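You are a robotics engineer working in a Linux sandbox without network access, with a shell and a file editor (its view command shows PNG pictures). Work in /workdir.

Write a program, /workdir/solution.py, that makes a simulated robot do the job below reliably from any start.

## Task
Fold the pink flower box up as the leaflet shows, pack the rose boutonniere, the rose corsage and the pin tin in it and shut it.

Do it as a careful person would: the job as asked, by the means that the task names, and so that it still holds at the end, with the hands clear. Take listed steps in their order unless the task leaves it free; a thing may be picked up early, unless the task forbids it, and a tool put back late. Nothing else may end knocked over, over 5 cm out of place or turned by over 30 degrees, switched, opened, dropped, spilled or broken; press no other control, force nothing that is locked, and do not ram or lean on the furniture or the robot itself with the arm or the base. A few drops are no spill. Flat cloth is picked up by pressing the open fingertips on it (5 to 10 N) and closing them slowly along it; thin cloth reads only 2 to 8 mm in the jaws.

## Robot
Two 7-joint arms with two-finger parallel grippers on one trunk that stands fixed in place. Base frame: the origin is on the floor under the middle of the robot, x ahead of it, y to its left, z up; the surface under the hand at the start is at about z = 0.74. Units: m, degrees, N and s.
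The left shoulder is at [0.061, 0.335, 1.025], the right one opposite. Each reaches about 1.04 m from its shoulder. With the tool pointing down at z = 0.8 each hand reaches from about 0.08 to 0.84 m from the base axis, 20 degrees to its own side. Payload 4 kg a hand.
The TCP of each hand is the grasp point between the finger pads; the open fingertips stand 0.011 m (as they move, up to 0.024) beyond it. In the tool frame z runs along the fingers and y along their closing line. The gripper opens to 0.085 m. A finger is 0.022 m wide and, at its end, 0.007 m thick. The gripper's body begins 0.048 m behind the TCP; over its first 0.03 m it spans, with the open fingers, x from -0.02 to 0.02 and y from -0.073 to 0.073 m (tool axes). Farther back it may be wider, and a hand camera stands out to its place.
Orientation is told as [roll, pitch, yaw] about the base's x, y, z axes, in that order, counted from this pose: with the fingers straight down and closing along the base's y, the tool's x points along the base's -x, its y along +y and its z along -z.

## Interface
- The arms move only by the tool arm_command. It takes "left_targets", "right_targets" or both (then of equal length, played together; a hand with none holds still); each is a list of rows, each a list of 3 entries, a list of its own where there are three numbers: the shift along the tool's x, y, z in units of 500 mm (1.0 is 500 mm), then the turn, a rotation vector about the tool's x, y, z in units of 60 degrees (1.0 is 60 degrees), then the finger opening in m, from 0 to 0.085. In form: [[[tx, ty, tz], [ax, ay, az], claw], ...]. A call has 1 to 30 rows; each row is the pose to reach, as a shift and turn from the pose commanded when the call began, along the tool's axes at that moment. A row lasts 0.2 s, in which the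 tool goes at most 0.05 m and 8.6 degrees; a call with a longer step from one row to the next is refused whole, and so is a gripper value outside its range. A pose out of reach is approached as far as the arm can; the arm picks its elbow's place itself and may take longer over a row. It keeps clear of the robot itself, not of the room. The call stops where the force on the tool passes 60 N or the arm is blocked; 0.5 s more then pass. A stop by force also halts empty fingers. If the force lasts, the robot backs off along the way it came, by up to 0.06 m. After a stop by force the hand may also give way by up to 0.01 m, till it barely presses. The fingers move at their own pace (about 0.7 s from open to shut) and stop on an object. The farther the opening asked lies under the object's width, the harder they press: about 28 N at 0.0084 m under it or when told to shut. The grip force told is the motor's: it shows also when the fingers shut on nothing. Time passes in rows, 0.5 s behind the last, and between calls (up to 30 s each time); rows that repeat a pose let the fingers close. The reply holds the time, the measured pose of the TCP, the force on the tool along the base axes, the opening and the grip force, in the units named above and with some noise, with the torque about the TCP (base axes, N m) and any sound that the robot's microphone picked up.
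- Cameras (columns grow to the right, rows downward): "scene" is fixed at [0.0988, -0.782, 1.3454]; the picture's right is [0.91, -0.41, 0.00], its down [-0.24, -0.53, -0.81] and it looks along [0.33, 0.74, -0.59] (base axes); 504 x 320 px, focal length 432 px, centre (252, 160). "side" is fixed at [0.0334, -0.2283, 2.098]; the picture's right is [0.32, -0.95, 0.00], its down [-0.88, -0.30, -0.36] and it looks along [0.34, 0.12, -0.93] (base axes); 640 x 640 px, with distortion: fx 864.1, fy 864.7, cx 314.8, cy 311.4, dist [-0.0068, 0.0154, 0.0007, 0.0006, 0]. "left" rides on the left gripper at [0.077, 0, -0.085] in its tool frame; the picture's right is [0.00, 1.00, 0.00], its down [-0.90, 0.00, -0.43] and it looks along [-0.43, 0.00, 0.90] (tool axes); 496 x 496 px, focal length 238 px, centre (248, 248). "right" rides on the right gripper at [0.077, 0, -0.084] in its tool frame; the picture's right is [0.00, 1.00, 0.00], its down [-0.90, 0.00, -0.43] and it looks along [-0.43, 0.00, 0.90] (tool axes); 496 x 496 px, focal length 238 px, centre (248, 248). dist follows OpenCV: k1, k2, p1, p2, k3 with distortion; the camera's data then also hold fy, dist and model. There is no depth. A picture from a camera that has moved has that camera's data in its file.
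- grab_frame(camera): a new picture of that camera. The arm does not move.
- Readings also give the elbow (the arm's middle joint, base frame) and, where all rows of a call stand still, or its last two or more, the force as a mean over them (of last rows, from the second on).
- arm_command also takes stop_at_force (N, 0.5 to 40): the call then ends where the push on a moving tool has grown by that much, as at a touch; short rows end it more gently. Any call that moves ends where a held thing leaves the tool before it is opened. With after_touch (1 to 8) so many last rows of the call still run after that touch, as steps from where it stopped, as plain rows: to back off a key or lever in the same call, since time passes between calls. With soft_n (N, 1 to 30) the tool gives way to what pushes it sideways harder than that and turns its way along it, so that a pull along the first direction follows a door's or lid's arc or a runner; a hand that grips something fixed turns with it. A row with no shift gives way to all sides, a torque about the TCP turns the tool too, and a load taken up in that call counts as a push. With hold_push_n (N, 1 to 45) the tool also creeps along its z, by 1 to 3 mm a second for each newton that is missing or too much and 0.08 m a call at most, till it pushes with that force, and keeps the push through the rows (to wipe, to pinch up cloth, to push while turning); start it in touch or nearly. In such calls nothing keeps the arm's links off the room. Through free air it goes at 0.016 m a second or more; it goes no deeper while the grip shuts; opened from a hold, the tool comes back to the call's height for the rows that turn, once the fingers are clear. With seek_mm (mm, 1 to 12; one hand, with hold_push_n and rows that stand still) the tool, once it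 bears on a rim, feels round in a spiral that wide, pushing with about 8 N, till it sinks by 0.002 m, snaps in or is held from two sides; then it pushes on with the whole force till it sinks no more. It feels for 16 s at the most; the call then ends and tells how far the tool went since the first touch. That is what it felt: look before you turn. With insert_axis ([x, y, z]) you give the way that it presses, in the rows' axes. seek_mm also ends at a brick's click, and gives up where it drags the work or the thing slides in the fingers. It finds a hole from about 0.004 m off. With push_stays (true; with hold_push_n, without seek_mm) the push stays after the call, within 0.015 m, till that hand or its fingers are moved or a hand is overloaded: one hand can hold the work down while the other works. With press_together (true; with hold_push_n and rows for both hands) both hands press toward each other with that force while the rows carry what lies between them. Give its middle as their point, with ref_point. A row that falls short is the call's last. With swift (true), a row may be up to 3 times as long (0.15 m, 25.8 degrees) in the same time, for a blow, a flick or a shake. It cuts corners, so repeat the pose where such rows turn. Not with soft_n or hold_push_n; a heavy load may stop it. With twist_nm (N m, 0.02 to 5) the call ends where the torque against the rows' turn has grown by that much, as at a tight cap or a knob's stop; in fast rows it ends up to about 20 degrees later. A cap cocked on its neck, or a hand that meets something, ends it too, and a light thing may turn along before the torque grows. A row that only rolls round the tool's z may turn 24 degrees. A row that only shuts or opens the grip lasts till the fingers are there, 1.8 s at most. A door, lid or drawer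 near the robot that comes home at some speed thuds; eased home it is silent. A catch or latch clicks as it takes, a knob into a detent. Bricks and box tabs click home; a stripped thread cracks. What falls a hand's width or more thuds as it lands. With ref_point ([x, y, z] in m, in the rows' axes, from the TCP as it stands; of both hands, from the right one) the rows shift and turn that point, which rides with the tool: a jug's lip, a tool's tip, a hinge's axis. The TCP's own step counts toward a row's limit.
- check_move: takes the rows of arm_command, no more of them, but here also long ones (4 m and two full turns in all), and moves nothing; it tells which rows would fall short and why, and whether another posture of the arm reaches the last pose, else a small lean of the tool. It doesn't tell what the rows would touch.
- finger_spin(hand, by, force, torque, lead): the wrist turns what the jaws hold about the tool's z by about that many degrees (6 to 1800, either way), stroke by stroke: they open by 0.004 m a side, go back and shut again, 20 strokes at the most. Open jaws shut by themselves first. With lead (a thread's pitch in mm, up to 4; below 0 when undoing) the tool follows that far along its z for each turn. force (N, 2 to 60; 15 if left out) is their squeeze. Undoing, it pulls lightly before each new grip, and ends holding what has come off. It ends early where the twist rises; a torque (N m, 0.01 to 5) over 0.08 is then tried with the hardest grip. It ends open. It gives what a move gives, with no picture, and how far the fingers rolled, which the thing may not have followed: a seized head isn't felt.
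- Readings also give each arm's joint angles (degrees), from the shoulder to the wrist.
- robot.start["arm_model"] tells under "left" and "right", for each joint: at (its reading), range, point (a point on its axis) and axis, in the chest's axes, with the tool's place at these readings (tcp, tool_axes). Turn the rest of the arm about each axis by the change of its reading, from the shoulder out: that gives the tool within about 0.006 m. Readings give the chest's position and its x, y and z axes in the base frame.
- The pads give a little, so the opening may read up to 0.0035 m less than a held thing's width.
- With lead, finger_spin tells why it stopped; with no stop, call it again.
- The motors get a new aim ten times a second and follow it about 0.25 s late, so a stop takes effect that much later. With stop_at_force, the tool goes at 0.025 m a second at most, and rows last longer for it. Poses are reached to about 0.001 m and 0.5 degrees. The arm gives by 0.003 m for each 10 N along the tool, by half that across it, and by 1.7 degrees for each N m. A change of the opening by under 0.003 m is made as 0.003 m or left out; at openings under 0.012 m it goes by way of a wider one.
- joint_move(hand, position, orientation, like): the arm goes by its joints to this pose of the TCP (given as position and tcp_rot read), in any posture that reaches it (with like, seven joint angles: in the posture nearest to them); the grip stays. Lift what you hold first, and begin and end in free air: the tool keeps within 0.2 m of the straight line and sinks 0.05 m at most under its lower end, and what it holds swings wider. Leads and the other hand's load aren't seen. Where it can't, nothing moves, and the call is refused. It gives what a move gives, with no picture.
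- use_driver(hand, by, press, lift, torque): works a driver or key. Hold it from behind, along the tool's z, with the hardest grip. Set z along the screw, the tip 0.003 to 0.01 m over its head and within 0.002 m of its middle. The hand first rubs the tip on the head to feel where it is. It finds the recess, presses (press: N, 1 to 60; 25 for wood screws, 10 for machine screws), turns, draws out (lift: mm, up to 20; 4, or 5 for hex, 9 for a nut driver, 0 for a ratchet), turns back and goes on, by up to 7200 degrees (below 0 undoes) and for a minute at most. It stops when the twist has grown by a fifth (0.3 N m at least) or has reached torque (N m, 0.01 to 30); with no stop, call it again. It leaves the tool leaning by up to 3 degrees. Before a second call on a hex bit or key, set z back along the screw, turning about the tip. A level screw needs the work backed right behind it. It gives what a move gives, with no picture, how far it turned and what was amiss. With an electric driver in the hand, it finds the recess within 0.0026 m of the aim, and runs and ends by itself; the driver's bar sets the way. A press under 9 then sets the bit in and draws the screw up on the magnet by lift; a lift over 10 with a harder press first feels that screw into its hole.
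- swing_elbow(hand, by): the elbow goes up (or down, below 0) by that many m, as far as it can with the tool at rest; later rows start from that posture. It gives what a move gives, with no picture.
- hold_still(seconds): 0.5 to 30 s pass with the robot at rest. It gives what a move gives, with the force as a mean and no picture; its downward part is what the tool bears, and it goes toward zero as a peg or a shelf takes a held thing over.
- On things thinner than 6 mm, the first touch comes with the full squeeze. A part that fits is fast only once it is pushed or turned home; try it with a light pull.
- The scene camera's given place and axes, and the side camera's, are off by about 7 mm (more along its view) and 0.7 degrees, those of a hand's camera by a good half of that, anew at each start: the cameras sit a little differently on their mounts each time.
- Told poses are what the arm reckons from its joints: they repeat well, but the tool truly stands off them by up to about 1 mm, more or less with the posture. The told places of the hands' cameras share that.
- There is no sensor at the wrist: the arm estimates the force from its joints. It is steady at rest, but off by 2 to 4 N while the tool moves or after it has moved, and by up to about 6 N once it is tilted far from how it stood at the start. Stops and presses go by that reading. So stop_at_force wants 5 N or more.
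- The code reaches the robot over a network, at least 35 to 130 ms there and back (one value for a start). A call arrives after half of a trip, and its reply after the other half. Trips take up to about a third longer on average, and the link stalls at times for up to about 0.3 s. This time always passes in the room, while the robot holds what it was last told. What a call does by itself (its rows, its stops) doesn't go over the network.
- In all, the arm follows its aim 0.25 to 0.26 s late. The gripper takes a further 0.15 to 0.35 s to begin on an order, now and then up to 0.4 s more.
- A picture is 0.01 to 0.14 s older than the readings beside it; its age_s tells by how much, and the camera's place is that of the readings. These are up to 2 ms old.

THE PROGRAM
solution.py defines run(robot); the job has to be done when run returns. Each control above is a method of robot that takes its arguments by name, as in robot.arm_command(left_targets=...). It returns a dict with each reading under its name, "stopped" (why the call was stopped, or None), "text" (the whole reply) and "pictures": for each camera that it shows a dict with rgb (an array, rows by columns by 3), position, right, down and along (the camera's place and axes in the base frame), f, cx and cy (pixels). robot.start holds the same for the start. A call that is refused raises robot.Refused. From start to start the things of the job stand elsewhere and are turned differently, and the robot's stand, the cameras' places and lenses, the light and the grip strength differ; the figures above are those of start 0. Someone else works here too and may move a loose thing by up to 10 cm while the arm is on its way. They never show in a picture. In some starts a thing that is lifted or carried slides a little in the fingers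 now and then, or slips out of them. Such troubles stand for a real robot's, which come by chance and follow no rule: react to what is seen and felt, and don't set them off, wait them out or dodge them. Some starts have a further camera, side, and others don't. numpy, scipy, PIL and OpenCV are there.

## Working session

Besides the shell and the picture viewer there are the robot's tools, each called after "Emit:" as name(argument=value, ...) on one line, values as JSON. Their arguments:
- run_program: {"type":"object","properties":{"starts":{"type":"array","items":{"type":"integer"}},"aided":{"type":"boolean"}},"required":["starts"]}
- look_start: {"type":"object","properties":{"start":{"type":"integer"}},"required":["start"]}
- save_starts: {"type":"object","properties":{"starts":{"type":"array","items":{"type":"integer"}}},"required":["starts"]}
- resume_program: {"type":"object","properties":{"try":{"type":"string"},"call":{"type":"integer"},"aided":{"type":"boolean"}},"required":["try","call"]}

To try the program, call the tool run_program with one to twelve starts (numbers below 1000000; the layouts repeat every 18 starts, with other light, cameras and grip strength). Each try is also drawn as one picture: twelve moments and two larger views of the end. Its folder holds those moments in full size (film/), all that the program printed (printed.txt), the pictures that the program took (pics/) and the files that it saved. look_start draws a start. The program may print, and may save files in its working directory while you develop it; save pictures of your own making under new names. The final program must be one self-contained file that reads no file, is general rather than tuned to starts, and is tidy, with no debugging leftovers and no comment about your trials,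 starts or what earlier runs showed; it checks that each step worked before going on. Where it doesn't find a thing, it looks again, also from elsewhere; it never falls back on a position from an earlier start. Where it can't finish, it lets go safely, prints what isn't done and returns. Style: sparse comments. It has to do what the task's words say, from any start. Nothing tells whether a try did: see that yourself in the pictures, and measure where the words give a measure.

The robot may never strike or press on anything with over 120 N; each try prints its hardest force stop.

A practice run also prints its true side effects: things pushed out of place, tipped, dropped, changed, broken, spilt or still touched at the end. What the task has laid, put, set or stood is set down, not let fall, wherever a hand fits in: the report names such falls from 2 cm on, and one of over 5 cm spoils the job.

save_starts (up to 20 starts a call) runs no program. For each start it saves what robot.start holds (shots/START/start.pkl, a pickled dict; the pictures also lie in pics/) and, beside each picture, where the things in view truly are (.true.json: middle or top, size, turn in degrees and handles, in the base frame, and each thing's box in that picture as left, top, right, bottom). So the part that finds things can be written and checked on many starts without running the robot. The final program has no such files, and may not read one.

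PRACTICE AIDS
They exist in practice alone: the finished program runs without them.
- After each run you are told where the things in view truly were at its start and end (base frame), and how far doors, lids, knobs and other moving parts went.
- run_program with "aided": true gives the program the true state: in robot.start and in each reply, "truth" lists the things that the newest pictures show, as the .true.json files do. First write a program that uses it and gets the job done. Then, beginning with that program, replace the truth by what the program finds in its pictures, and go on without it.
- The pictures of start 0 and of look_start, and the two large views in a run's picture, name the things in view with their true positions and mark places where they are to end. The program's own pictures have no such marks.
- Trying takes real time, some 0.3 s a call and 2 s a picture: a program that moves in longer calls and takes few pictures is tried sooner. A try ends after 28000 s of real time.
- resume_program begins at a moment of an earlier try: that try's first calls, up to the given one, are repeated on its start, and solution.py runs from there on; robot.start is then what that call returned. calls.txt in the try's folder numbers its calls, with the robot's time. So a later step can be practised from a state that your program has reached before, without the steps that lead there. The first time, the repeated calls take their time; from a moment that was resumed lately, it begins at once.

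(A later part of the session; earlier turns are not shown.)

```bash
cd /workdir; ls; wc -l src/*.py; cat src/40_fold.py
```

```text
build.sh
dev
old
pics
runs
shots
solution.py
src
start0
  305 src/10_core.py
  253 src/20_see.py
   63 src/25_plan.py
  199 src/30_bench.py
  457 src/40_fold.py
 1277 total


TRIES = 4


class Job(Bench):
    def steps(self):
        steps = [("finding the blank", self.find_blank), ("laying the blank within reach", self.lay_blank)]
        steps += [("folding a side up", partial(self.fold_side, s)) for s in (-1, 1)]
        steps += [("folding an ear in", partial(self.fold_ear, s, e)) for e in (-1, 1) for s in (1, -1)]
        steps += [("raising the front wall", self.raise_front), ("locking the front wall", self.lock_front)]
        steps += [("creasing the back wall", self.tip_tray)]
        steps += [("folding a lid wing", partial(self.fold_wing, s)) for s in (-1, 1)]
        steps += [("folding the lid flap", self.fold_flap), ("standing the box on its floor", self.lower_tray)]
        steps += [("packing the " + item.name, partial(self.pack, item)) for item in ITEMS]
        return steps + [("shutting the lid", self.shut)]

    def attempt(self, name, step):
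        self.coming = None
        for self.tried in range(TRIES):
            try:
                if self.tried:
                    self.withdraw()
                    if any(self.arms.twisted(hand) for hand in HANDS):
                        self.survey(go=self.arms.swing)
                    if self.ground:
                        self.find_box()
                step()
                return True
            except (Trouble, self.arms.robot.Refused) as trouble:
                print("Trouble in %s: %s" % (name, trouble))
        return False

    def find_blank(self):
        """Finds the blank, and from its outline how the hands' cameras sit on their mounts."""
        A = self.arms
        self.box = None
        for hand in HANDS:
            A.lift(hand, HIGH)
        views = self.survey(LOOKOUTS[1], A.swing) + self.find_box()
        x, y, _ = self.box.point((0, 70, 0))
        for hand in HANDS:
            home, side = A.cmd[hand], A.chain[hand].side
            A.travel(hand, np.array([min(x, 0.58) - 0.04, side * max(side * y, -0.05), TABLE + 0.24]), aim([sin(10), 0, -cos(10)], AHEAD))
            views.append(self.look(hand))
            A.travel(hand, *home)
        for hand in HANDS:
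            self.ready(hand)
        views += self.look_both()
        self.box, _, found = fit_box(views, self.box, {}, mounts=self.mounts)
        if found < 0.9:
            raise Trouble("the pictures of the blank don't agree")
        self.ground = Ground(views, self.box)

    def lay_blank(self):
        """Slides the blank, caught between fingertips in two of its notches, to where the hands can work on it."""
        A, F, B = self.arms, self.front, self.back

        def notch(hand, box, z):
            return self.finger(F, (93, -152, z), box=box) if hand == F else box.pose((-119, 148, z), -UP, AHEAD)

        def cage(box, z):
            return {hand: [notch(hand, box, z)] for hand in HANDS}

        def drawn(hand, way):
            """The fingertips rest on the table, but for where they pass onto it over its edge."""
            x = np.array([notch(hand, box, 0)[0][0] for box in way]) - self.ground.edge
            climbs = (x > -0.03) & (x < 0) & (np.gradient(x) > 0)
            return [notch(hand, box, 0.7 if climb else -2) for box, climb in zip(way, climbs)]

        def plan():
            return plan_slide(self.ground, self.box, [A.chain[F].shoulder, A.chain[B].shoulder])

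        for _ in range(3):
            if not plan():
                return
            for hand in HANDS:
                p, R, _ = notch(hand, self.box, 200)
                A.travel(hand, A.chain[hand].within(p, R), R)
            A.move(cage(self.box, 90), rest=1)
            self.locate(self.look_both())
            way = [self.box] * 3 + plan()
            A.move(cage(self.box, 30))
            A.move(cage(self.box, 1), rest=1, stop_at_force=9)
            A.move({hand: drawn(hand, way) for hand in HANDS}, rest=1)
            self.box = way[-1]
            A.move(cage(self.box, 60))
            self.ready(F)
            self.ready(B)
            self.locate(self.look_both())

    def fold_panel(self, hand, name, width, lift_at, bend_at, angle):
        """Lifts a flat panel by friction on its edge, gets under it and bends it far enough for the crease to set."""
        A, e = self.arms, self.end(hand)
        out, hinge = np.array([*PANELS[name][1], 0.0]), PANELS[name][2]

        def at(d, z, place, lean=0.0):
            tip = out * (d + FINGER) + UP * z
            if out[0]:
                return self.finger(hand, tip + ALONG * place, lean)
            return self.box.pose(tip, [0, -e * sin(lean), -cos(lean)], AHEAD)

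        def bent(a, clear=0.0):
            r = 0.7 * width
            return at(hinge + 2 + r * cos(a) + 1.5 * sin(a) + clear, 1.5 + r * sin(a) - 1.5 * cos(a), bend_at, 20)

        self.land(hand, lambda z: at(hinge + width + 5, z, lift_at + e * max(0, z - 40) / 2))
        if self.tip(hand)[2] < -2.5 and self.push_edge(hand, -out, 6, 13) and self.tip(hand) @ out > hinge + width + FINGER:
            self.nudge(hand, -UP * (self.tip(hand)[2] + 0.5))  # that was the table's edge
        if self.push_edge(hand, -out, 14, 13):
            real, cmd = self.tip(hand), self.tip(hand, True)
            give, hinge = (real - cmd) @ out, real @ out - FINGER - width
            low = min(cmd[2], real[2]) - 11 * np.linalg.norm(A.cmd[hand][1][:2, 2])
            A.move({hand: [at(hinge + (width - give) * cos(a) + 1.5 * sin(a), low + (width - 0.7 * give) * sin(a), lift_at) for a in range(5, 56, 5)]})
            A.move({hand: [at(hinge + width - 5, 42, lift_at), at(hinge + width + 14, 30, bend_at, 20)]}, step=0.015)
        A.move({hand: [at(hinge + width + 10, 6, bend_at, 20)]}, step=0.015)
        A.move({hand: [at(hinge + 5 + width * cos(a), max(6, width * sin(a) - 17), bend_at, 20) for a in range(25, 86, 5)]})
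        A.move({hand: [bent(a) for a in np.linspace(95, angle, 6)]}, step=0.008, turn=4)
        A.robot.hold_still(seconds=7)
        A.move({hand: [bent((angle + 90) / 2), bent(90), bent(80, 22)]}, step=0.01)

    def fold_side(self, s):
        """Folds a side so far that it stands quite upright afterward; its ears bend outward meanwhile."""
        self.hold(self.back, 5, (-6 * s, 0, 30))
        self.fold_panel(self.front, ("side", s), WALL, 0, -45, 167)
        self.confirm(self.front, {("side", s): 92, ("ear", s, -1): -40, ("ear", s, 1): -40}, {("side", s): 30})

    def fold_ear(self, s, e):
        A, hand = self.arms, self.front if e < 0 else self.back
        self.hold(other(hand), -5 * e, (0, 0, 18))

        def at(a, r, face, out=0.0):
            x = HALF_X + 3 - r * sin(a) + (1.5 + out) * cos(a) + FINGER * face
            y = EAR_Y + r * cos(a) + (1.5 + out) * sin(a) + 11 * cos(20)
            return self.finger(hand, np.array([s * x, e * y, 27]), 20)

        way = [at(a, 40, 1) for a in range(0, 91, 10)] + [at(a, r, -1) for a, r in zip(np.linspace(100, 145, 6), np.linspace(30, 47, 6))]
        A.move({hand: [self.finger(hand, np.array([s * 143, e * 96, z]), 20) for z in (120, 27)]})
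        A.move({hand: way}, step=0.008)
        A.robot.hold_still(seconds=6)
        A.move({hand: [at(125, 49, -1), at(105, 50, -1), at(85, 50, -1, 12)]}, step=0.012)
        self.confirm(hand, {("ear", s, e): 83}, {("ear", s, e): -30})

    def raise_front(self):
        """Creases the front wall and its two inner panels by sweeping them over the box's floor."""
        A, F, at = self.arms, self.front, self.lengthwise
        self.hold(self.back, 35, (0, 4, 25))
        self.angles = {"front": 0, "inner": 0, **self.angles}
        self.land(F, lambda z: at(-207, z))
        if self.push_edge(F, ALONG, 10, 13):
            real, cmd = self.tip(F), self.tip(F, True)
            reach = -HALF_Y - cmd[1] - FINGER
            A.move({F: [at(-HALF_Y - (reach - a / 4) * cos(a), min(cmd[2], real[2]) + reach * sin(a)) for a in (3, 6, 10, 15, 20, 24, 28)]}, rest=10)
            A.move({F: [at(-198, 36), at(-214, 25), at(-211, 2)]}, step=0.01, rest=2)
            self.tare(F)
            self.push_edge(F, ALONG, 6, 20)
            A.move({F: [at(-192, 20), at(-174, 43)]}, step=0.008, rest=10)
            A.move({F: [at(-216, 30, 10)]}, step=0.01)
        A.move({F: [at(-216, 4, 10)]}, step=0.01, rest=1)
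        for point in (-203, 4, 10), (-194, 20, 18), (-178, 41, 25), (-154, 61, 25), (-126, 78, 28), (-97, 86, 35), (-68, 82, 25), (-49, 63, 10):
            A.move({F: [at(*point)]}, step=0.008, turn=4)
        A.robot.hold_still(seconds=5)
        A.move({F: [at(-68, 85, 25), at(-105, 100, 35), at(-160, 100, 45)]}, step=0.015)
        self.confirm(F, {"front": 42, "top": 46, "inner": 15}, {"front": 10, "top": 10, "inner": 0})

    def lock_front(self):
        """Rolls the inner wall down over the ears with the open jaws and pinches its tabs into their slots."""
        A, F = self.arms, self.front
        self.hold(self.back, 35, (0, 4, 25))
        A.clicks = 0
        A.move({F: [self.lengthwise(-160, 180, 20), self.lengthwise(-170, 130, 45)]})
        try:
            for way in ([(-170, 50, 60, 40)], [(-150, 42, 60, 40), (-84, 45, 60, 40)], [(-84, 40, 48, 40), (-84, 36, 37, 40), (-84, 32, 28, 40), (-84, 27, 17, 40)],
                        [(-84, 20, 8, 36)], [(-84, 12, 0, 30)], [(-84, 10, 0, 21)], [(-84, 11, 0, 12)], [(-84, 12, 0, 0)]):
                A.move({F: [self.astride(*point) for point in way]}, step=0.008, turn=4, rest=3)
            for lean in (4, 8):
                if A.gap(F) > 0.012:
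                    A.move({F: [self.astride(-87, 13, lean, 0), self.astride(-84, 12, 0, 0)]}, step=0.002, turn=2, rest=3)
            A.move({F: [self.astride(-84, 12, 0, 12), self.astride(-88, 12, 0, 30)]}, step=0.008, rest=3)
        except Trouble:
            A.grip(F, 0.06)
            raise
        self.rise(F, 90)
        A.grip(F, 0)
        A.move({F: [self.finger(F, (0, -78, z)) for z in (90, 66)]}, rest=2)
        self.tare(F)
        self.nudge(F, (0, 0, -6))
        for newtons in (12, 22):
            if A.clicks < 2:
                self.bear(F, (0, 0, newtons))
        if A.clicks < 2 and not (self.force(F)[2] > 15 and self.tip(F)[2] < 63):
            raise Trouble("the tabs haven't gone home")
        square = dict.fromkeys(["front", ("side", -1), ("side", 1), ("ear", -1, -1), ("ear", 1, -1)], 90)
        self.confirm(F, {**square, "top": 80, "inner": 100}, {"front": 45, "top": 46, "inner": 35})

    def tip_tray(self):
        """Creases the back wall by tipping the tray over onto the lid; it stays tipped, and the lid lies flat."""
        if self.angles.get("tipped"):
            return
        A, F = self.arms, self.front
        self.coming = {"back": 38, "tipped": True}
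        self.hold(self.back, 255, (0, 4, 28))

        def arc(a, out=0):
            r, z = 2 * HALF_Y - 1.5 + out, 48.5
            return self.lead(F, HALF_Y - r * cos(a) + z * sin(a), 1.5 + r * sin(a) + z * cos(a), max(0, 35 - a / 2))

        A.move({F: [self.lead(F, -95, 90, 35), arc(0, 10)]}, rest=1)
        A.move({F: [arc(0)]}, step=0.004, rest=2)
        A.move({F: [arc(a) for a in np.arange(3, 91, 3)]})
        A.robot.hold_still(seconds=6)
        A.move({F: [arc(a) for a in range(85, 44, -5)] + [arc(42, 25)]})
        self.confirm(F, self.coming, {"back": 12})

    def fold_wing(self, s):
        hand = self.front if s < 0 else self.back
        e = self.end(hand)
        self.hold(other(hand), 232.5 - 22.5 * e, (-6 * s, 0, 30))
        self.fold_panel(hand, ("wing", s), WING, 232.5 - 17.5 * e, 232.5 + 22.5 * e, 147)
        self.confirm(hand, {("wing", s): 86}, {("wing", s): 30})

    def fold_flap(self):
        self.hold(self.front, 210, (0, -6, 30))
        self.fold_panel(self.back, "flap", FLAP, 0, 0, 116)
        self.confirm(self.back, {"flap": 64}, {"flap": 0})

    def lower_tray(self):
        """Takes the lid up by its flap, so that the tray comes down on its floor again."""
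        if not self.angles["tipped"]:
            return
        A, B = self.arms, self.back
        self.coming = {"tipped": False}
        self.hands_off()
        self.locate(self.survey())

        def flap(turn, gap, r=24):
            y, z, a = FLAP_Y - HALF_Y + r * cos(64), r * sin(64), 64 + turn
            return self.box.pose((0, HALF_Y + y * cos(turn) - z * sin(turn), 1.5 + y * sin(turn) + z * cos(turn)), [0, -cos(a), -sin(a)], AHEAD, gap)

        A.travel(B, *flap(0, 0, 130)[:2])
        A.grip(B, 0.03)
        A.move({B: [flap(0, 0.03)]}, step=0.015)
        try:
            A.grip(B, 0)
            A.move({B: [flap(turn, 0) for turn in np.linspace(2.5, 50, 20)]}, rest=1)
        finally:
            A.grip(B, 0.03)
        A.move({B: [flap(50, 0.03, 100)]})
        box, angles, found = self.fit(self.survey(), self.box, {**self.angles, **self.coming})
        if found < 0.6:
            raise Trouble("the tray doesn't stand on its floor")
        self.box, self.angles = box, angles

    def nearest(self, views, item, place):
        """The item's sighting next to a place, or None; after a mishap it may have tumbled."""
        for look in item.looks if self.tried else item.looks[:1]:
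            found = [seen for view in views for seen in spot_items(view, self.box, self.angles, item, look) if seen.spot[0] > self.ground.edge + 0.01]
            if found:
                return min(found, key=lambda seen: np.linalg.norm(seen.spot - place))
        return None

    def find_item(self, item):
        for lookout in LOOKOUTS:
            views = self.survey(lookout)
            self.locate(views)
            seen = self.nearest(views, item, self.box.origin)
            if seen:
                return seen
        raise Trouble("the %s isn't to be seen" % item.name)

    def in_tray(self, spot):
        return np.abs(self.box.local(spot)).max() < HALF_X

    def obstacles(self):
        """Points on the standing parts of the box and on what is packed."""
        points = [FLOOR[::5, ::5][self.packed[::5, ::5] > 0]]
        for corners in slabs(self.angles).values():
            face = corners[len(corners) // 2:]
            rim = np.vstack([np.linspace(a, b, int(np.linalg.norm(b - a) / 8) + 2) for a, b in zip(face, np.roll(face, 1, 0))])
            points += [rim + (face.mean(0) - rim) * k for k in (0, 0.3, 0.6)]
        points = np.vstack(points)
        return self.box.point(points[points[:, 2] > 10])

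    def grasp(self, hand, item, seen):
        """The best pose for gripping an item: in reach, clear of the box, and as upright as may be."""
        chain, points, spot, options = self.arms.chain[hand], self.obstacles(), seen.spot, []
        height = (spot[2] - TABLE) * 1000 - (CARD if self.in_tray(spot) else 0)
        for turn in range(item.turn, 360, 30 if item.round else 180):
            camera = rot(UP, turn) @ (self.box.M[:, 0] if item.round else seen.axis)
            cramped = max(0, 30 - self.ground.room(spot + 0.09 * camera))
            for lean, toward in [(0, 0)] + [(lean, toward) for lean in range(6, 31, 6) for toward in range(0, 360, 45)]:
                R = aim(rot(UP, toward) @ camera * sin(lean) - UP * cos(lean), camera)
                low = max(item.grip_at, 1 + (item.width / 2 + FINGER) * abs(R[2, 1]) + 11 * abs(R[2, 0]))
                p = spot + R[:, 2] * ((height - low) / cos(lean) / 1000 - tip_length(item.width / 1000))
                faults = 3 * max(0, 5 - clearance(p, R, item.approach, points)) + 5000 * abs(chain.strain(p, R)) + cramped / 2
                roll = abs(chain.roll(p, R))
                options.append((faults + roll / 30 + max(0, roll - 150) + lean / 3 + 40 * abs(R[2, 1]), p, R))
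        return min(options, key=lambda option: option[0])[1:]

    def close_on(self, hand, item):
        """Shuts the jaws by small steps till they hold; jaws that come in fast crush a flower."""
        for gap in item.width - 3 + 3.2 * np.arange((item.approach - item.width) // 3.2, -5, -1):
            if gap < 4:
                break
            self.arms.grip(hand, gap / 1000)
            if self.arms.squeeze(hand) > 4:
                return True
        return False

    def look_into_tray(self, hand, item):
        R = aim(-UP, self.arms.cmd[hand][1][:, 0])
        self.arms.travel(hand, self.arms.chain[hand].within(self.box.origin - 0.06 * R[:, 0] + 0.15 * UP, R), R)
        return newly_covered(self.look(hand), self.box, item, self.packed)

    def come_near(self, item):
        """Brings a hand over an item, which after a mishap may lie in the tray; gives the hand and what it sees."""
        A = self.arms
        marks = self.look_into_tray(self.front, item) if self.tried else None
        if marks is not None:
            return self.front, sighting(item, self.box.point(FLOOR[marks > 0]))
        seen = self.find_item(item)
        hand = HANDS[int(seen.spot[1] < 0)]
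        p, R = self.grasp(hand, item, seen)
        A.travel(hand, A.chain[hand].within(p - 0.22 * R[:, 2], R), R)
        for _ in range(5):
            A.travel(hand, A.chain[hand].within(p - 0.11 * R[:, 2] - 0.03 * R[:, 0], R), R)
            aimed, seen = (p, R), self.nearest([self.look(hand)], item, seen.spot)
            if not seen:
                break
            p, R = self.grasp(hand, item, seen)
            if np.linalg.norm(p - aimed[0]) < 0.015 and R[:, 0] @ aimed[1][:, 0] > cos(35) or item.from_tail and seen.length < STANDING:
                return hand, seen
        raise Trouble("the %s isn't where it was" % item.name)

    def lay_down(self, hand, spot):
        """Tips a flower that stands on its head over: toward the tray's middle or, on the table, away from the near edge."""
        A, foot = self.arms, np.array([spot[0], spot[1], TABLE])
        way = unit(self.box.origin - foot + 0.005 * AHEAD) if self.in_tray(spot) else AHEAD
        R = min((aim(-UP, np.cross(way, UP) * s) for s in (-1, 1)), key=lambda R: abs(A.chain[hand].roll(foot, R)))
        A.travel(hand, foot - 0.02 * way + 0.13 * UP, R)
        A.move({hand: [(foot + d * way + 0.059 * UP, R, 0) for d in (-0.02, 0.015)]}, touch=True, stop_at_force=6)
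        self.rise(hand, 150)

    def pick(self, item):
        A = self.arms
        hand, seen = self.come_near(item)
        if item.from_tail and seen.length < STANDING:
            self.lay_down(hand, seen.spot)
            hand, seen = self.come_near(item)
        p, R = self.grasp(hand, item, seen)
        A.claw[hand] = item.approach / 1000
        A.travel(hand, A.chain[hand].within(p - 0.11 * R[:, 2], R), R)
        A.move({hand: [(A.chain[hand].within(p - 0.07 * R[:, 2], R), R, A.claw[hand])]})
        A.move({hand: [(p, R, A.claw[hand])]}, rest=1, stop_at_force=9)
        if not self.close_on(hand, item):
            A.grip(hand, item.approach / 1000)
            raise Trouble("the %s isn't rightly in the jaws" % item.name)
        A.carrier, self.tilted = hand, np.linalg.norm(R[2, :2])

    def pack(self, item):
        A = self.arms
        if not A.carries():
            A.carrier = None
            marks = self.look_into_tray(self.front, item) if self.tried == TRIES - 1 else None
            if marks is not None:
                print("The %s stays in the tray as it fell." % item.name)
                self.packed |= marks
                return self.rise(self.front, 215)
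            self.pick(item)
        hand, chain = A.carrier, A.chain[A.carrier]
        x, y, _ = FLOOR[self.packed > 0].T
        row = min([item.row] + [each.row for each in ITEMS], key=lambda row: np.sum((abs(x) < 30) & (abs(y - row) < 15)) // 300)

        def over(z):
            poses = [self.box.pose((0, row, z), -UP, rot(UP, item.turn + turn) @ AHEAD, item.width / 1000)[:2] for turn in (0, 180)]
            return (*min(poses, key=lambda pose: abs(chain.roll(*pose))), A.claw[hand])

        height, low = 90 if self.tip(hand)[1] < 70 else 215, CARD + item.grip_at + 1.5 + 30 * self.tilted
        self.rise(hand, 40)
        self.rise(hand, height)
        if self.tip(hand)[0] > 120:  # round the leaflet
            self.nudge(hand, (120 - self.tip(hand)[0], 0, 0), step=0.03)
        A.travel(hand, *over(height)[:2])
        A.move({hand: [over(90)]}, rest=1)
        self.locate([self.look(other(hand))])
        A.move({hand: [over(80), over(60)]})
        A.move({hand: [over(low)]}, rest=1, touch=True, stop_at_force=7)
        if not A.carries():
            raise Trouble("the %s has slipped out" % item.name)
        if self.tip(hand)[2] > low + 15:
            raise Trouble("the %s has met something on its way down" % item.name)
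        A.grip(hand, (item.width + 10) / 1000)
        A.carrier = None
        self.rise(hand, 110)
        marks = self.look_into_tray(hand, item)
        if marks is None:
            raise Trouble("the %s isn't in the tray" % item.name)
        self.rise(hand, 215)
        self.packed |= marks

    def shut(self):
        """One hand folds the lid over while the other stops the box, tucks the flap in and presses the lid down."""
        A, F, B = self.arms, self.front, self.back
        self.coming = {"back": 80, "lid": 60}
        self.locate(self.survey())
        self.ready(F)
        self.ready(B)

        def on_lid(wall, slope, r, lean, clear=0.0):
            y, z, off = HALF_Y + (LID_Y - HALF_Y) * cos(wall), 1.5 + (LID_Y - HALF_Y) * sin(wall), 1.5 + clear
            return self.lead(B, y + r * cos(slope) + off * sin(slope), z + r * sin(slope) - off * cos(slope), lean)

        A.move({B: [self.lead(B, 300, 200, 30), self.lead(B, 290, 125, 58), on_lid(39, 39, 120, 58, 14)]})
        A.move({F: [self.lead(F, *point) for point in ((-150, 130, 40), (-120, 48, 40), (-95, 48, 40), (-84, 48, 40))]}, step=0.02, rest=2)
        A.move({B: [on_lid(*point) for point in ((55, 58, 110, 55), (68, 76, 60, 50), (80, 92, 38, 50), (88, 112, 36, 45), (89, 130, 36, 35),
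                                                 (89, 140, 38, 25), (89, 150, 44, 18), (89, 158, 50, 12))]}, step=0.008, turn=4, rest=1)
        A.move({F: [self.lead(F, y, z, 20) for y, z in ((-125, 60), (-125, 125), (-100, 120))]}, step=0.015)
        for y, z in (-80, 106), (-56, 94):
            A.move({F: [self.lead(F, y, z, 20)]}, step=0.006, rest=1)
        A.move({F: [self.lead(F, y, z, 20) for y, z in np.linspace((-56, 94), (-68, 71), 10)],
                B: [on_lid(89, slope, 50, 12) for slope in np.linspace(158, 172, 10)]}, rest=2)
        A.move({F: [self.lead(F, *point) for point in ((-90, 74, 20), (-90, 120, 10), (-60, 120, 3))]}, step=0.012, rest=1)
        self.tare(F)
        A.move({F: [self.lead(F, -60, 63, 3)]}, step=0.006, rest=2)
        down = self.tip(F)[2] < 65 and self.force(F)[2] < 8
        if down:
            self.nudge(F, (0, 0, -4))
            A.robot.hold_still(seconds=10)
        self.rise(F, 200)
        self.rise(B, 200)
        views = self.survey()
        box, angles, found = self.fit(views, self.box, {**self.angles, "back": 88, "lid": 91, "flap": 89})
        card, seen = sum(view.shows_out(box, angles, {"back": 86, "lid": 75, "flap": 50}) for view in views)
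        if not down or found < 0.6 or card >= 0.3 * seen:
            raise Trouble("the lid hasn't stayed shut")

    def let_go(self):
        A = self.arms
        try:
            if self.arms.carrier:
                p, R = A.cmd[self.arms.carrier]
                A.move({self.arms.carrier: [(np.array([p[0], p[1], TABLE + 0.026]), R, A.claw[self.arms.carrier])]}, touch=True, stop_at_force=7)
                A.grip(self.arms.carrier, min(OPEN, A.gap(self.arms.carrier) + 0.012))
            self.withdraw()
        except (Trouble, A.robot.Refused) as trouble:
            print("Trouble in letting go:", trouble)


def run(robot):
    job = Job(robot)
    steps = job.steps()
    for n, (name, step) in enumerate(steps):
        if not job.attempt(name, step):
            job.let_go()
            print("Not done: " + ", ".join(dict.fromkeys(name for name, _ in steps[n:])))
            return
    print("The box is folded, packed and shut.")
```

```bash
cd /workdir; cat src/10_core.py
```

```text
"""Folds the pink mailer box as its leaflet shows, packs the flowers and the pin tin, and shuts it."""
import math
import re
from collections import namedtuple
from contextlib import suppress
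from functools import partial

import cv2
import numpy as np
from scipy.optimize import least_squares
from scipy.spatial.transform import Rotation as Rot

HANDS = ("left", "right")
DOWN = np.diag([-1.0, 1.0, -1.0])
AHEAD, ALONG, UP = np.eye(3)
OPEN = 0.085
TABLE = 0.74
FOLDED, STRETCHED = 0.268, 0.715  # the usable distances from shoulder to wrist
WRIST = 0.31  # from wrist to TCP

# The blank's measures and the fingertip's thickness, in mm.
CARD = 3.0
HALF_X, HALF_Y = 86.5, 81.6
WALL, WING, FLAP = 58.4, 51.0, 49.0
EAR_Y, LID_Y, FLAP_Y, WING_X = 78.3, 139.8, 292.7, 82.1
FINGER = 7.0

# How a thing looks from above: pink or pale, at which height, its area and its spread, and the least area of leaves round it.
Look = namedtuple("Look", "pink height area spread leaves")
# An item's looks (as it is laid out, and tumbled), how the jaws take it (turn: from across it) and its row in the tray; in mm.
Item = namedtuple("Item", "name looks round from_tail turn width approach grip_at row")
ITEMS = (Item("rose boutonniere", (Look(False, 9, (600, 1900), (3.5, 9.8), 0), Look(False, 9, (250, 900), (3, 9.8), 0)), False, 20, 0, 11.5, 36, 1, 2),
         Item("rose corsage", (Look(True, 20, (800, 2500), (5, 12), 0), Look(False, 26, (900, 2200), (8, 13), 200)), False, 0, 90, 50.6, 72, 6, -38),
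         Item("pin tin", (Look(False, 12, (1500, 3600), (11, 15), 0),), True, 0, 90, 50, 72, 5, 48))
STANDING = 56  # a boutonniere that looks shorter stands on its head


class Trouble(Exception):
    pass


class OutOfReach(Trouble):
    pass


def sin(deg):
    return math.sin(math.radians(deg))


def cos(deg):
    return math.cos(math.radians(deg))


def wrap(deg):
    return (deg + 180) % 360 - 180


def bearing(v):
    return math.degrees(math.atan2(v[1], v[0]))


def unit(v):
    v = np.asarray(v, float)
    return v / np.linalg.norm(v)


def rot(axis, deg):
    return Rot.from_rotvec(unit(axis) * math.radians(deg)).as_matrix()


def from_rpy(rpy):
    return Rot.from_euler("xyz", rpy, degrees=True).as_matrix() @ DOWN


def to_rpy(R):
    return Rot.from_matrix(R @ DOWN).as_euler("xyz", degrees=True)


def aim(along, camera):
    """Tool axes with the fingers pointing along one direction and the camera standing out toward another."""
    z = unit(along)
    x = unit(camera - z * (z @ camera))
    return np.column_stack([x, np.cross(z, x), z])


def tip_length(gap):
    """How far the fingertips stand beyond the TCP."""
    return math.sqrt(0.05715 ** 2 - (gap / 2 - 0.0052) ** 2) - 0.0328


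def clearance(p, R, gap, points):
    """How far a gripper that is open by so many mm, and its camera, keep from these points, in mm."""
    x, y, z = ((points - p) @ R * 1000).T
    h = tip_length(gap / 1000) * 1000 - z
    wide = np.interp(h, (0, 30, 45, 58, 88), np.maximum(gap / 2 + np.array([FINGER, 14, 32, 35, 33]), (0, 0, 0, 0, 62)))
    thick = np.interp(h, (0, 40, 45, 75, 85), (11, 13, 20, 20, 45))
    return min(np.max([abs(y) - wide, abs(x) - thick, -h], 0).min(), np.max([abs(y) - 25, abs(x - 70) - 30, 80 - h], 0).min())


def other(hand):
    return HANDS[hand == "left"]


class Chain:
    """An arm's kinematics, from the model that the robot tells."""

    def __init__(self, start, hand):
        model = start["arm_model"][hand]
        C, c = np.array(start["chest axes"]).T, np.array(start["chest position"])
        self.at = np.array(model["at"], float)
        self.limit = np.array(model["range"], float)
        self.point = np.array(model["point"]) @ C.T + c
        self.axis = np.array([unit(C @ a) for a in model["axis"]])
        self.tcp = C @ np.array(model["tcp"]) + c
        self.R = from_rpy(start[hand + "_tcp_rot"])
        self.side = 1 if hand == "left" else -1
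        self.shoulder = self.point[1]

    def forward(self, q):
        turns = Rot.from_rotvec(self.axis * np.radians(q - self.at)[:, None]).as_matrix()
        R, t = np.eye(3), np.zeros(3)
        points, axes = np.empty((7, 3)), np.empty((7, 3))
        for i in range(7):
            points[i], axes[i] = R @ self.point[i] + t, R @ self.axis[i]
            t = t + R @ (self.point[i] - turns[i] @ self.point[i])
            R = R @ turns[i]
        return R @ self.tcp + t, R @ self.R, points, axes

    def solve(self, p, R, seed, swivel=0.0):
        q = np.array(seed, float)
        for _ in range(60):
            fp, fR, points, axes = self.forward(q)
            e = np.r_[p - fp, 0.3 * Rot.from_matrix(R @ fR.T).as_rotvec()]
            J = np.vstack([np.cross(axes, fp - points).T, 0.3 * axes.T])
            inverse = J.T @ np.linalg.inv(J @ J.T + 1e-4 * np.eye(6))
            d = inverse @ e + (np.eye(7) - inverse @ J)[:, 2] * math.radians(swivel - q[2]) * 0.5
            if np.linalg.norm(e) < 3e-4 and np.abs(d).max() < 3e-3:
                break
            q += np.degrees(d * min(1, 0.5 / np.abs(d).max()))
        return q, float(np.linalg.norm(e))

    def wrist(self, p, R):
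        return p - WRIST * R[:, 2] - self.shoulder

    def strain(self, p, R):
        """How far a pose lies beyond the arm's reach, or (below 0) too near its shoulder."""
        extent = np.linalg.norm(self.wrist(p, R))
        return extent - np.clip(extent, FOLDED, STRETCHED)

    def roll(self, p, R):
        """How far the camera is turned from pointing away from the shoulder; the last joint ends near 180."""
        return wrap(bearing(R[:, 0]) - bearing(self.wrist(p, R)))

    def within(self, p, R):
        """The nearest place at the same height that is in reach."""
        for _ in range(3):
            p = p - self.strain(p, R) * unit(self.wrist(p, R) * (1, 1, 0))
        return p

    def posture(self, p, R):
        """Elbow-up joint angles for a pose, or None."""
        for swivel in (0, -25, 25):
            for roll in (90, -90):
                q, e = self.solve(p, R, [-self.side * bearing(self.wrist(p, R)), 25, swivel, 85, 0, 70, roll], swivel)
                q = wrap(q)
                if e < 2e-3 and np.all(q > self.limit[:, 0] + 3) and np.all(q < self.limit[:, 1] - 3):
                    return q
        return None


class Arms:
    """Moves both hands through poses (position, axes, opening) given in the base frame."""

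    def __init__(self, robot):
        self.robot = robot
        self.last = robot.start
        self.chain = {h: Chain(robot.start, h) for h in HANDS}
        self.cmd = {h: self.pose(h) for h in HANDS}
        self.claw = {h: min(OPEN, self.gap(h)) for h in HANDS}
        self.clicks = 0
        self.carrier = None

    def pose(self, hand):
        return np.array(self.last[hand + "_position"], float), from_rpy(self.last[hand + "_tcp_rot"])

    def gap(self, hand):
        return self.last[hand + "_finger_gap"]

    def squeeze(self, hand):
        return self.last[hand + "_grasp_force"]

    def carries(self):
        return self.carrier and self.squeeze(self.carrier) > 0.8

    def force(self, hand):
        return np.array(self.last[hand + "_wrist_force"], float)

    def twisted(self, hand):
        """Whether the wrist has flipped over or a joint is near its end."""
        q, (low, high) = np.array(self.last[hand + "_joint angles"]), self.chain[hand].limit.T
        return q[5] < 0 or np.minimum(q - low, high - q).min() < 3

    def _steps(self, hand, way, step, turn):
        (p, R), claw, poses = self.cmd[hand], self.claw[hand], []
        for q, S, c in way:
            spin = Rot.from_matrix(R.T @ S).as_rotvec()
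            n = max(1, math.ceil(max(np.linalg.norm(q - p) / step, math.degrees(np.linalg.norm(spin)) / turn) - 1e-6))
            poses += [(p + (q - p) * k, R @ Rot.from_rotvec(spin * k).as_matrix(), claw + (c - claw) * k)
                      for k in np.arange(1, n + 1) / n]
            p, R, claw = q, S, c
        return poses

    def _rows(self, hand, poses):
        p, R = self.cmd[hand]
        return [[(R.T @ (q - p) / 0.5).tolist(), (Rot.from_matrix(R.T @ S).as_rotvec() / math.radians(60)).tolist(),
                 float(np.clip(c, 0, OPEN))] for q, S, c in poses]

    def move(self, ways, step=0.03, turn=7.0, rest=0, touch=False, **options):
        """Any stop raises Trouble, but for the touch that is asked for and for card that springs from the fingers."""
        paths = {h: self._steps(h, way, step, turn) for h, way in ways.items()}
        n = max(map(len, paths.values())) + rest
        for path in paths.values():
            path += [path[-1]] * (n - len(path))
        done = 0
        while done < n:
            end = done + (n - done) // math.ceil((n - done) / 30)
            self.last = self.robot.arm_command(**{h + "_targets": self._rows(h, path[done:end]) for h, path in paths.items()}, **options)
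            self.clicks += self.last["text"].count("click")
            for h, path in paths.items():
                q, S, self.claw[h] = path[end - 1]
                self.cmd[h] = q, S
            stop = self.last["stopped"]
            if not stop and "out of reach" in self.last["text"]:
                self.cmd.update({h: self.pose(h) for h in paths})
                raise OutOfReach("a place is out of reach")
            if stop:
                aims, self.cmd = self.cmd, {h: self.pose(h) for h in HANDS}
                if touch and "force on the tool changed" in stop:
                    return
                if "held thing" not in stop or self.carrier and not self.carries():
                    raise Trouble(stop)
                # A stop slackens both hands, so the one that presses the card down has to be aimed anew.
                paths = {h: paths.get(h) or [(*aims[h], self.claw[h])] * n for h in HANDS}
                end = min(done + int(re.search(r"row (\d+)", stop)[1]), n - 1)
            done = end

    def travel(self, hand, p, R):
        """Goes round the shoulder to a pose, rolling the wrist the way that its range allows."""
        chain, ends, tilts = self.chain[hand], [], []
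        for q, S in (self.cmd[hand], (p, R)):
            wrist = chain.wrist(q, S)
            ends.append([np.linalg.norm(wrist[:2]), bearing(wrist), q[2], chain.roll(q, S)])
            tilts.append(rot(UP, -bearing(S[:, 0])) @ S)
        change, tilt = np.subtract(ends[1], ends[0]), Rot.from_matrix(tilts[0].T @ tilts[1]).as_rotvec()
        rows = max(np.linalg.norm(p - self.cmd[hand][0]) / 0.035, abs(change[1] + change[3]) / 7, 1)
        way = []
        for k in np.linspace(0, 1, math.ceil(rows) + 1)[1:]:
            radius, side, z, roll = ends[0] + change * k
            S = rot(UP, side + roll) @ tilts[0] @ Rot.from_rotvec(tilt * k).as_matrix()
            x, y, _ = chain.shoulder + radius * np.array([cos(side), sin(side), 0]) + WRIST * S[:, 2]
            way.append((np.array([x, y, z]), S, self.claw[hand]))
        self.move({hand: way}, step=0.045, turn=8.4, rest=1)

    def lift(self, hand, z):
        p, R = self.cmd[hand]
        self.move({hand: [(self.chain[hand].within(np.array([p[0], p[1], z]), R), R, self.claw[hand])]})

    def shift(self, hand, by, step=0.03, rest=0):
        p, R = self.cmd[hand]
        self.move({hand: [(p + by, R, self.claw[hand])]}, step, rest=rest)

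    def grip(self, hand, gap):
        self.claw[hand] = gap
        self.move({hand: [(*self.cmd[hand], gap)]}, rest=5)

    def swing(self, hand, p, R):
        """Goes to a pose in free air by the joints, into an elbow-up posture."""
        like = self.chain[hand].posture(p, R)
        if like is None:
            raise OutOfReach("a place is out of reach")
        self.last = self.robot.joint_move(hand=hand, position=p.tolist(), orientation=to_rpy(R).tolist(), like=like.tolist())
        self.cmd[hand] = self.pose(hand) if self.last["stopped"] else (p, R)


class Frame:
    """The box's axes, in mm: origin under the middle of its floor, Y toward the lid, X across, away from the robot."""

    def __init__(self, origin, heading):
        self.origin = np.array(origin, float)
        self.heading = wrap(heading)
        Y = np.array([cos(heading), sin(heading), 0.0])
        self.M = np.column_stack([np.cross(Y, UP) * np.sign(Y[1]), Y, UP])

    def point(self, P):
        return self.origin + np.asarray(P, float) @ self.M.T / 1000

    def local(self, p):
        return (np.asarray(p, float) - self.origin) @ self.M * 1000

    def pose(self, tip, along, camera, gap=0.0):
        R = aim(self.M @ along, self.M @ camera)
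        return self.point(tip) - R[:, 2] * tip_length(gap), R, gap

    def toward(self, goal, slide, turn):
        return Frame(self.origin + (goal.origin - self.origin) * slide, self.heading + wrap(goal.heading - self.heading) * turn)
```

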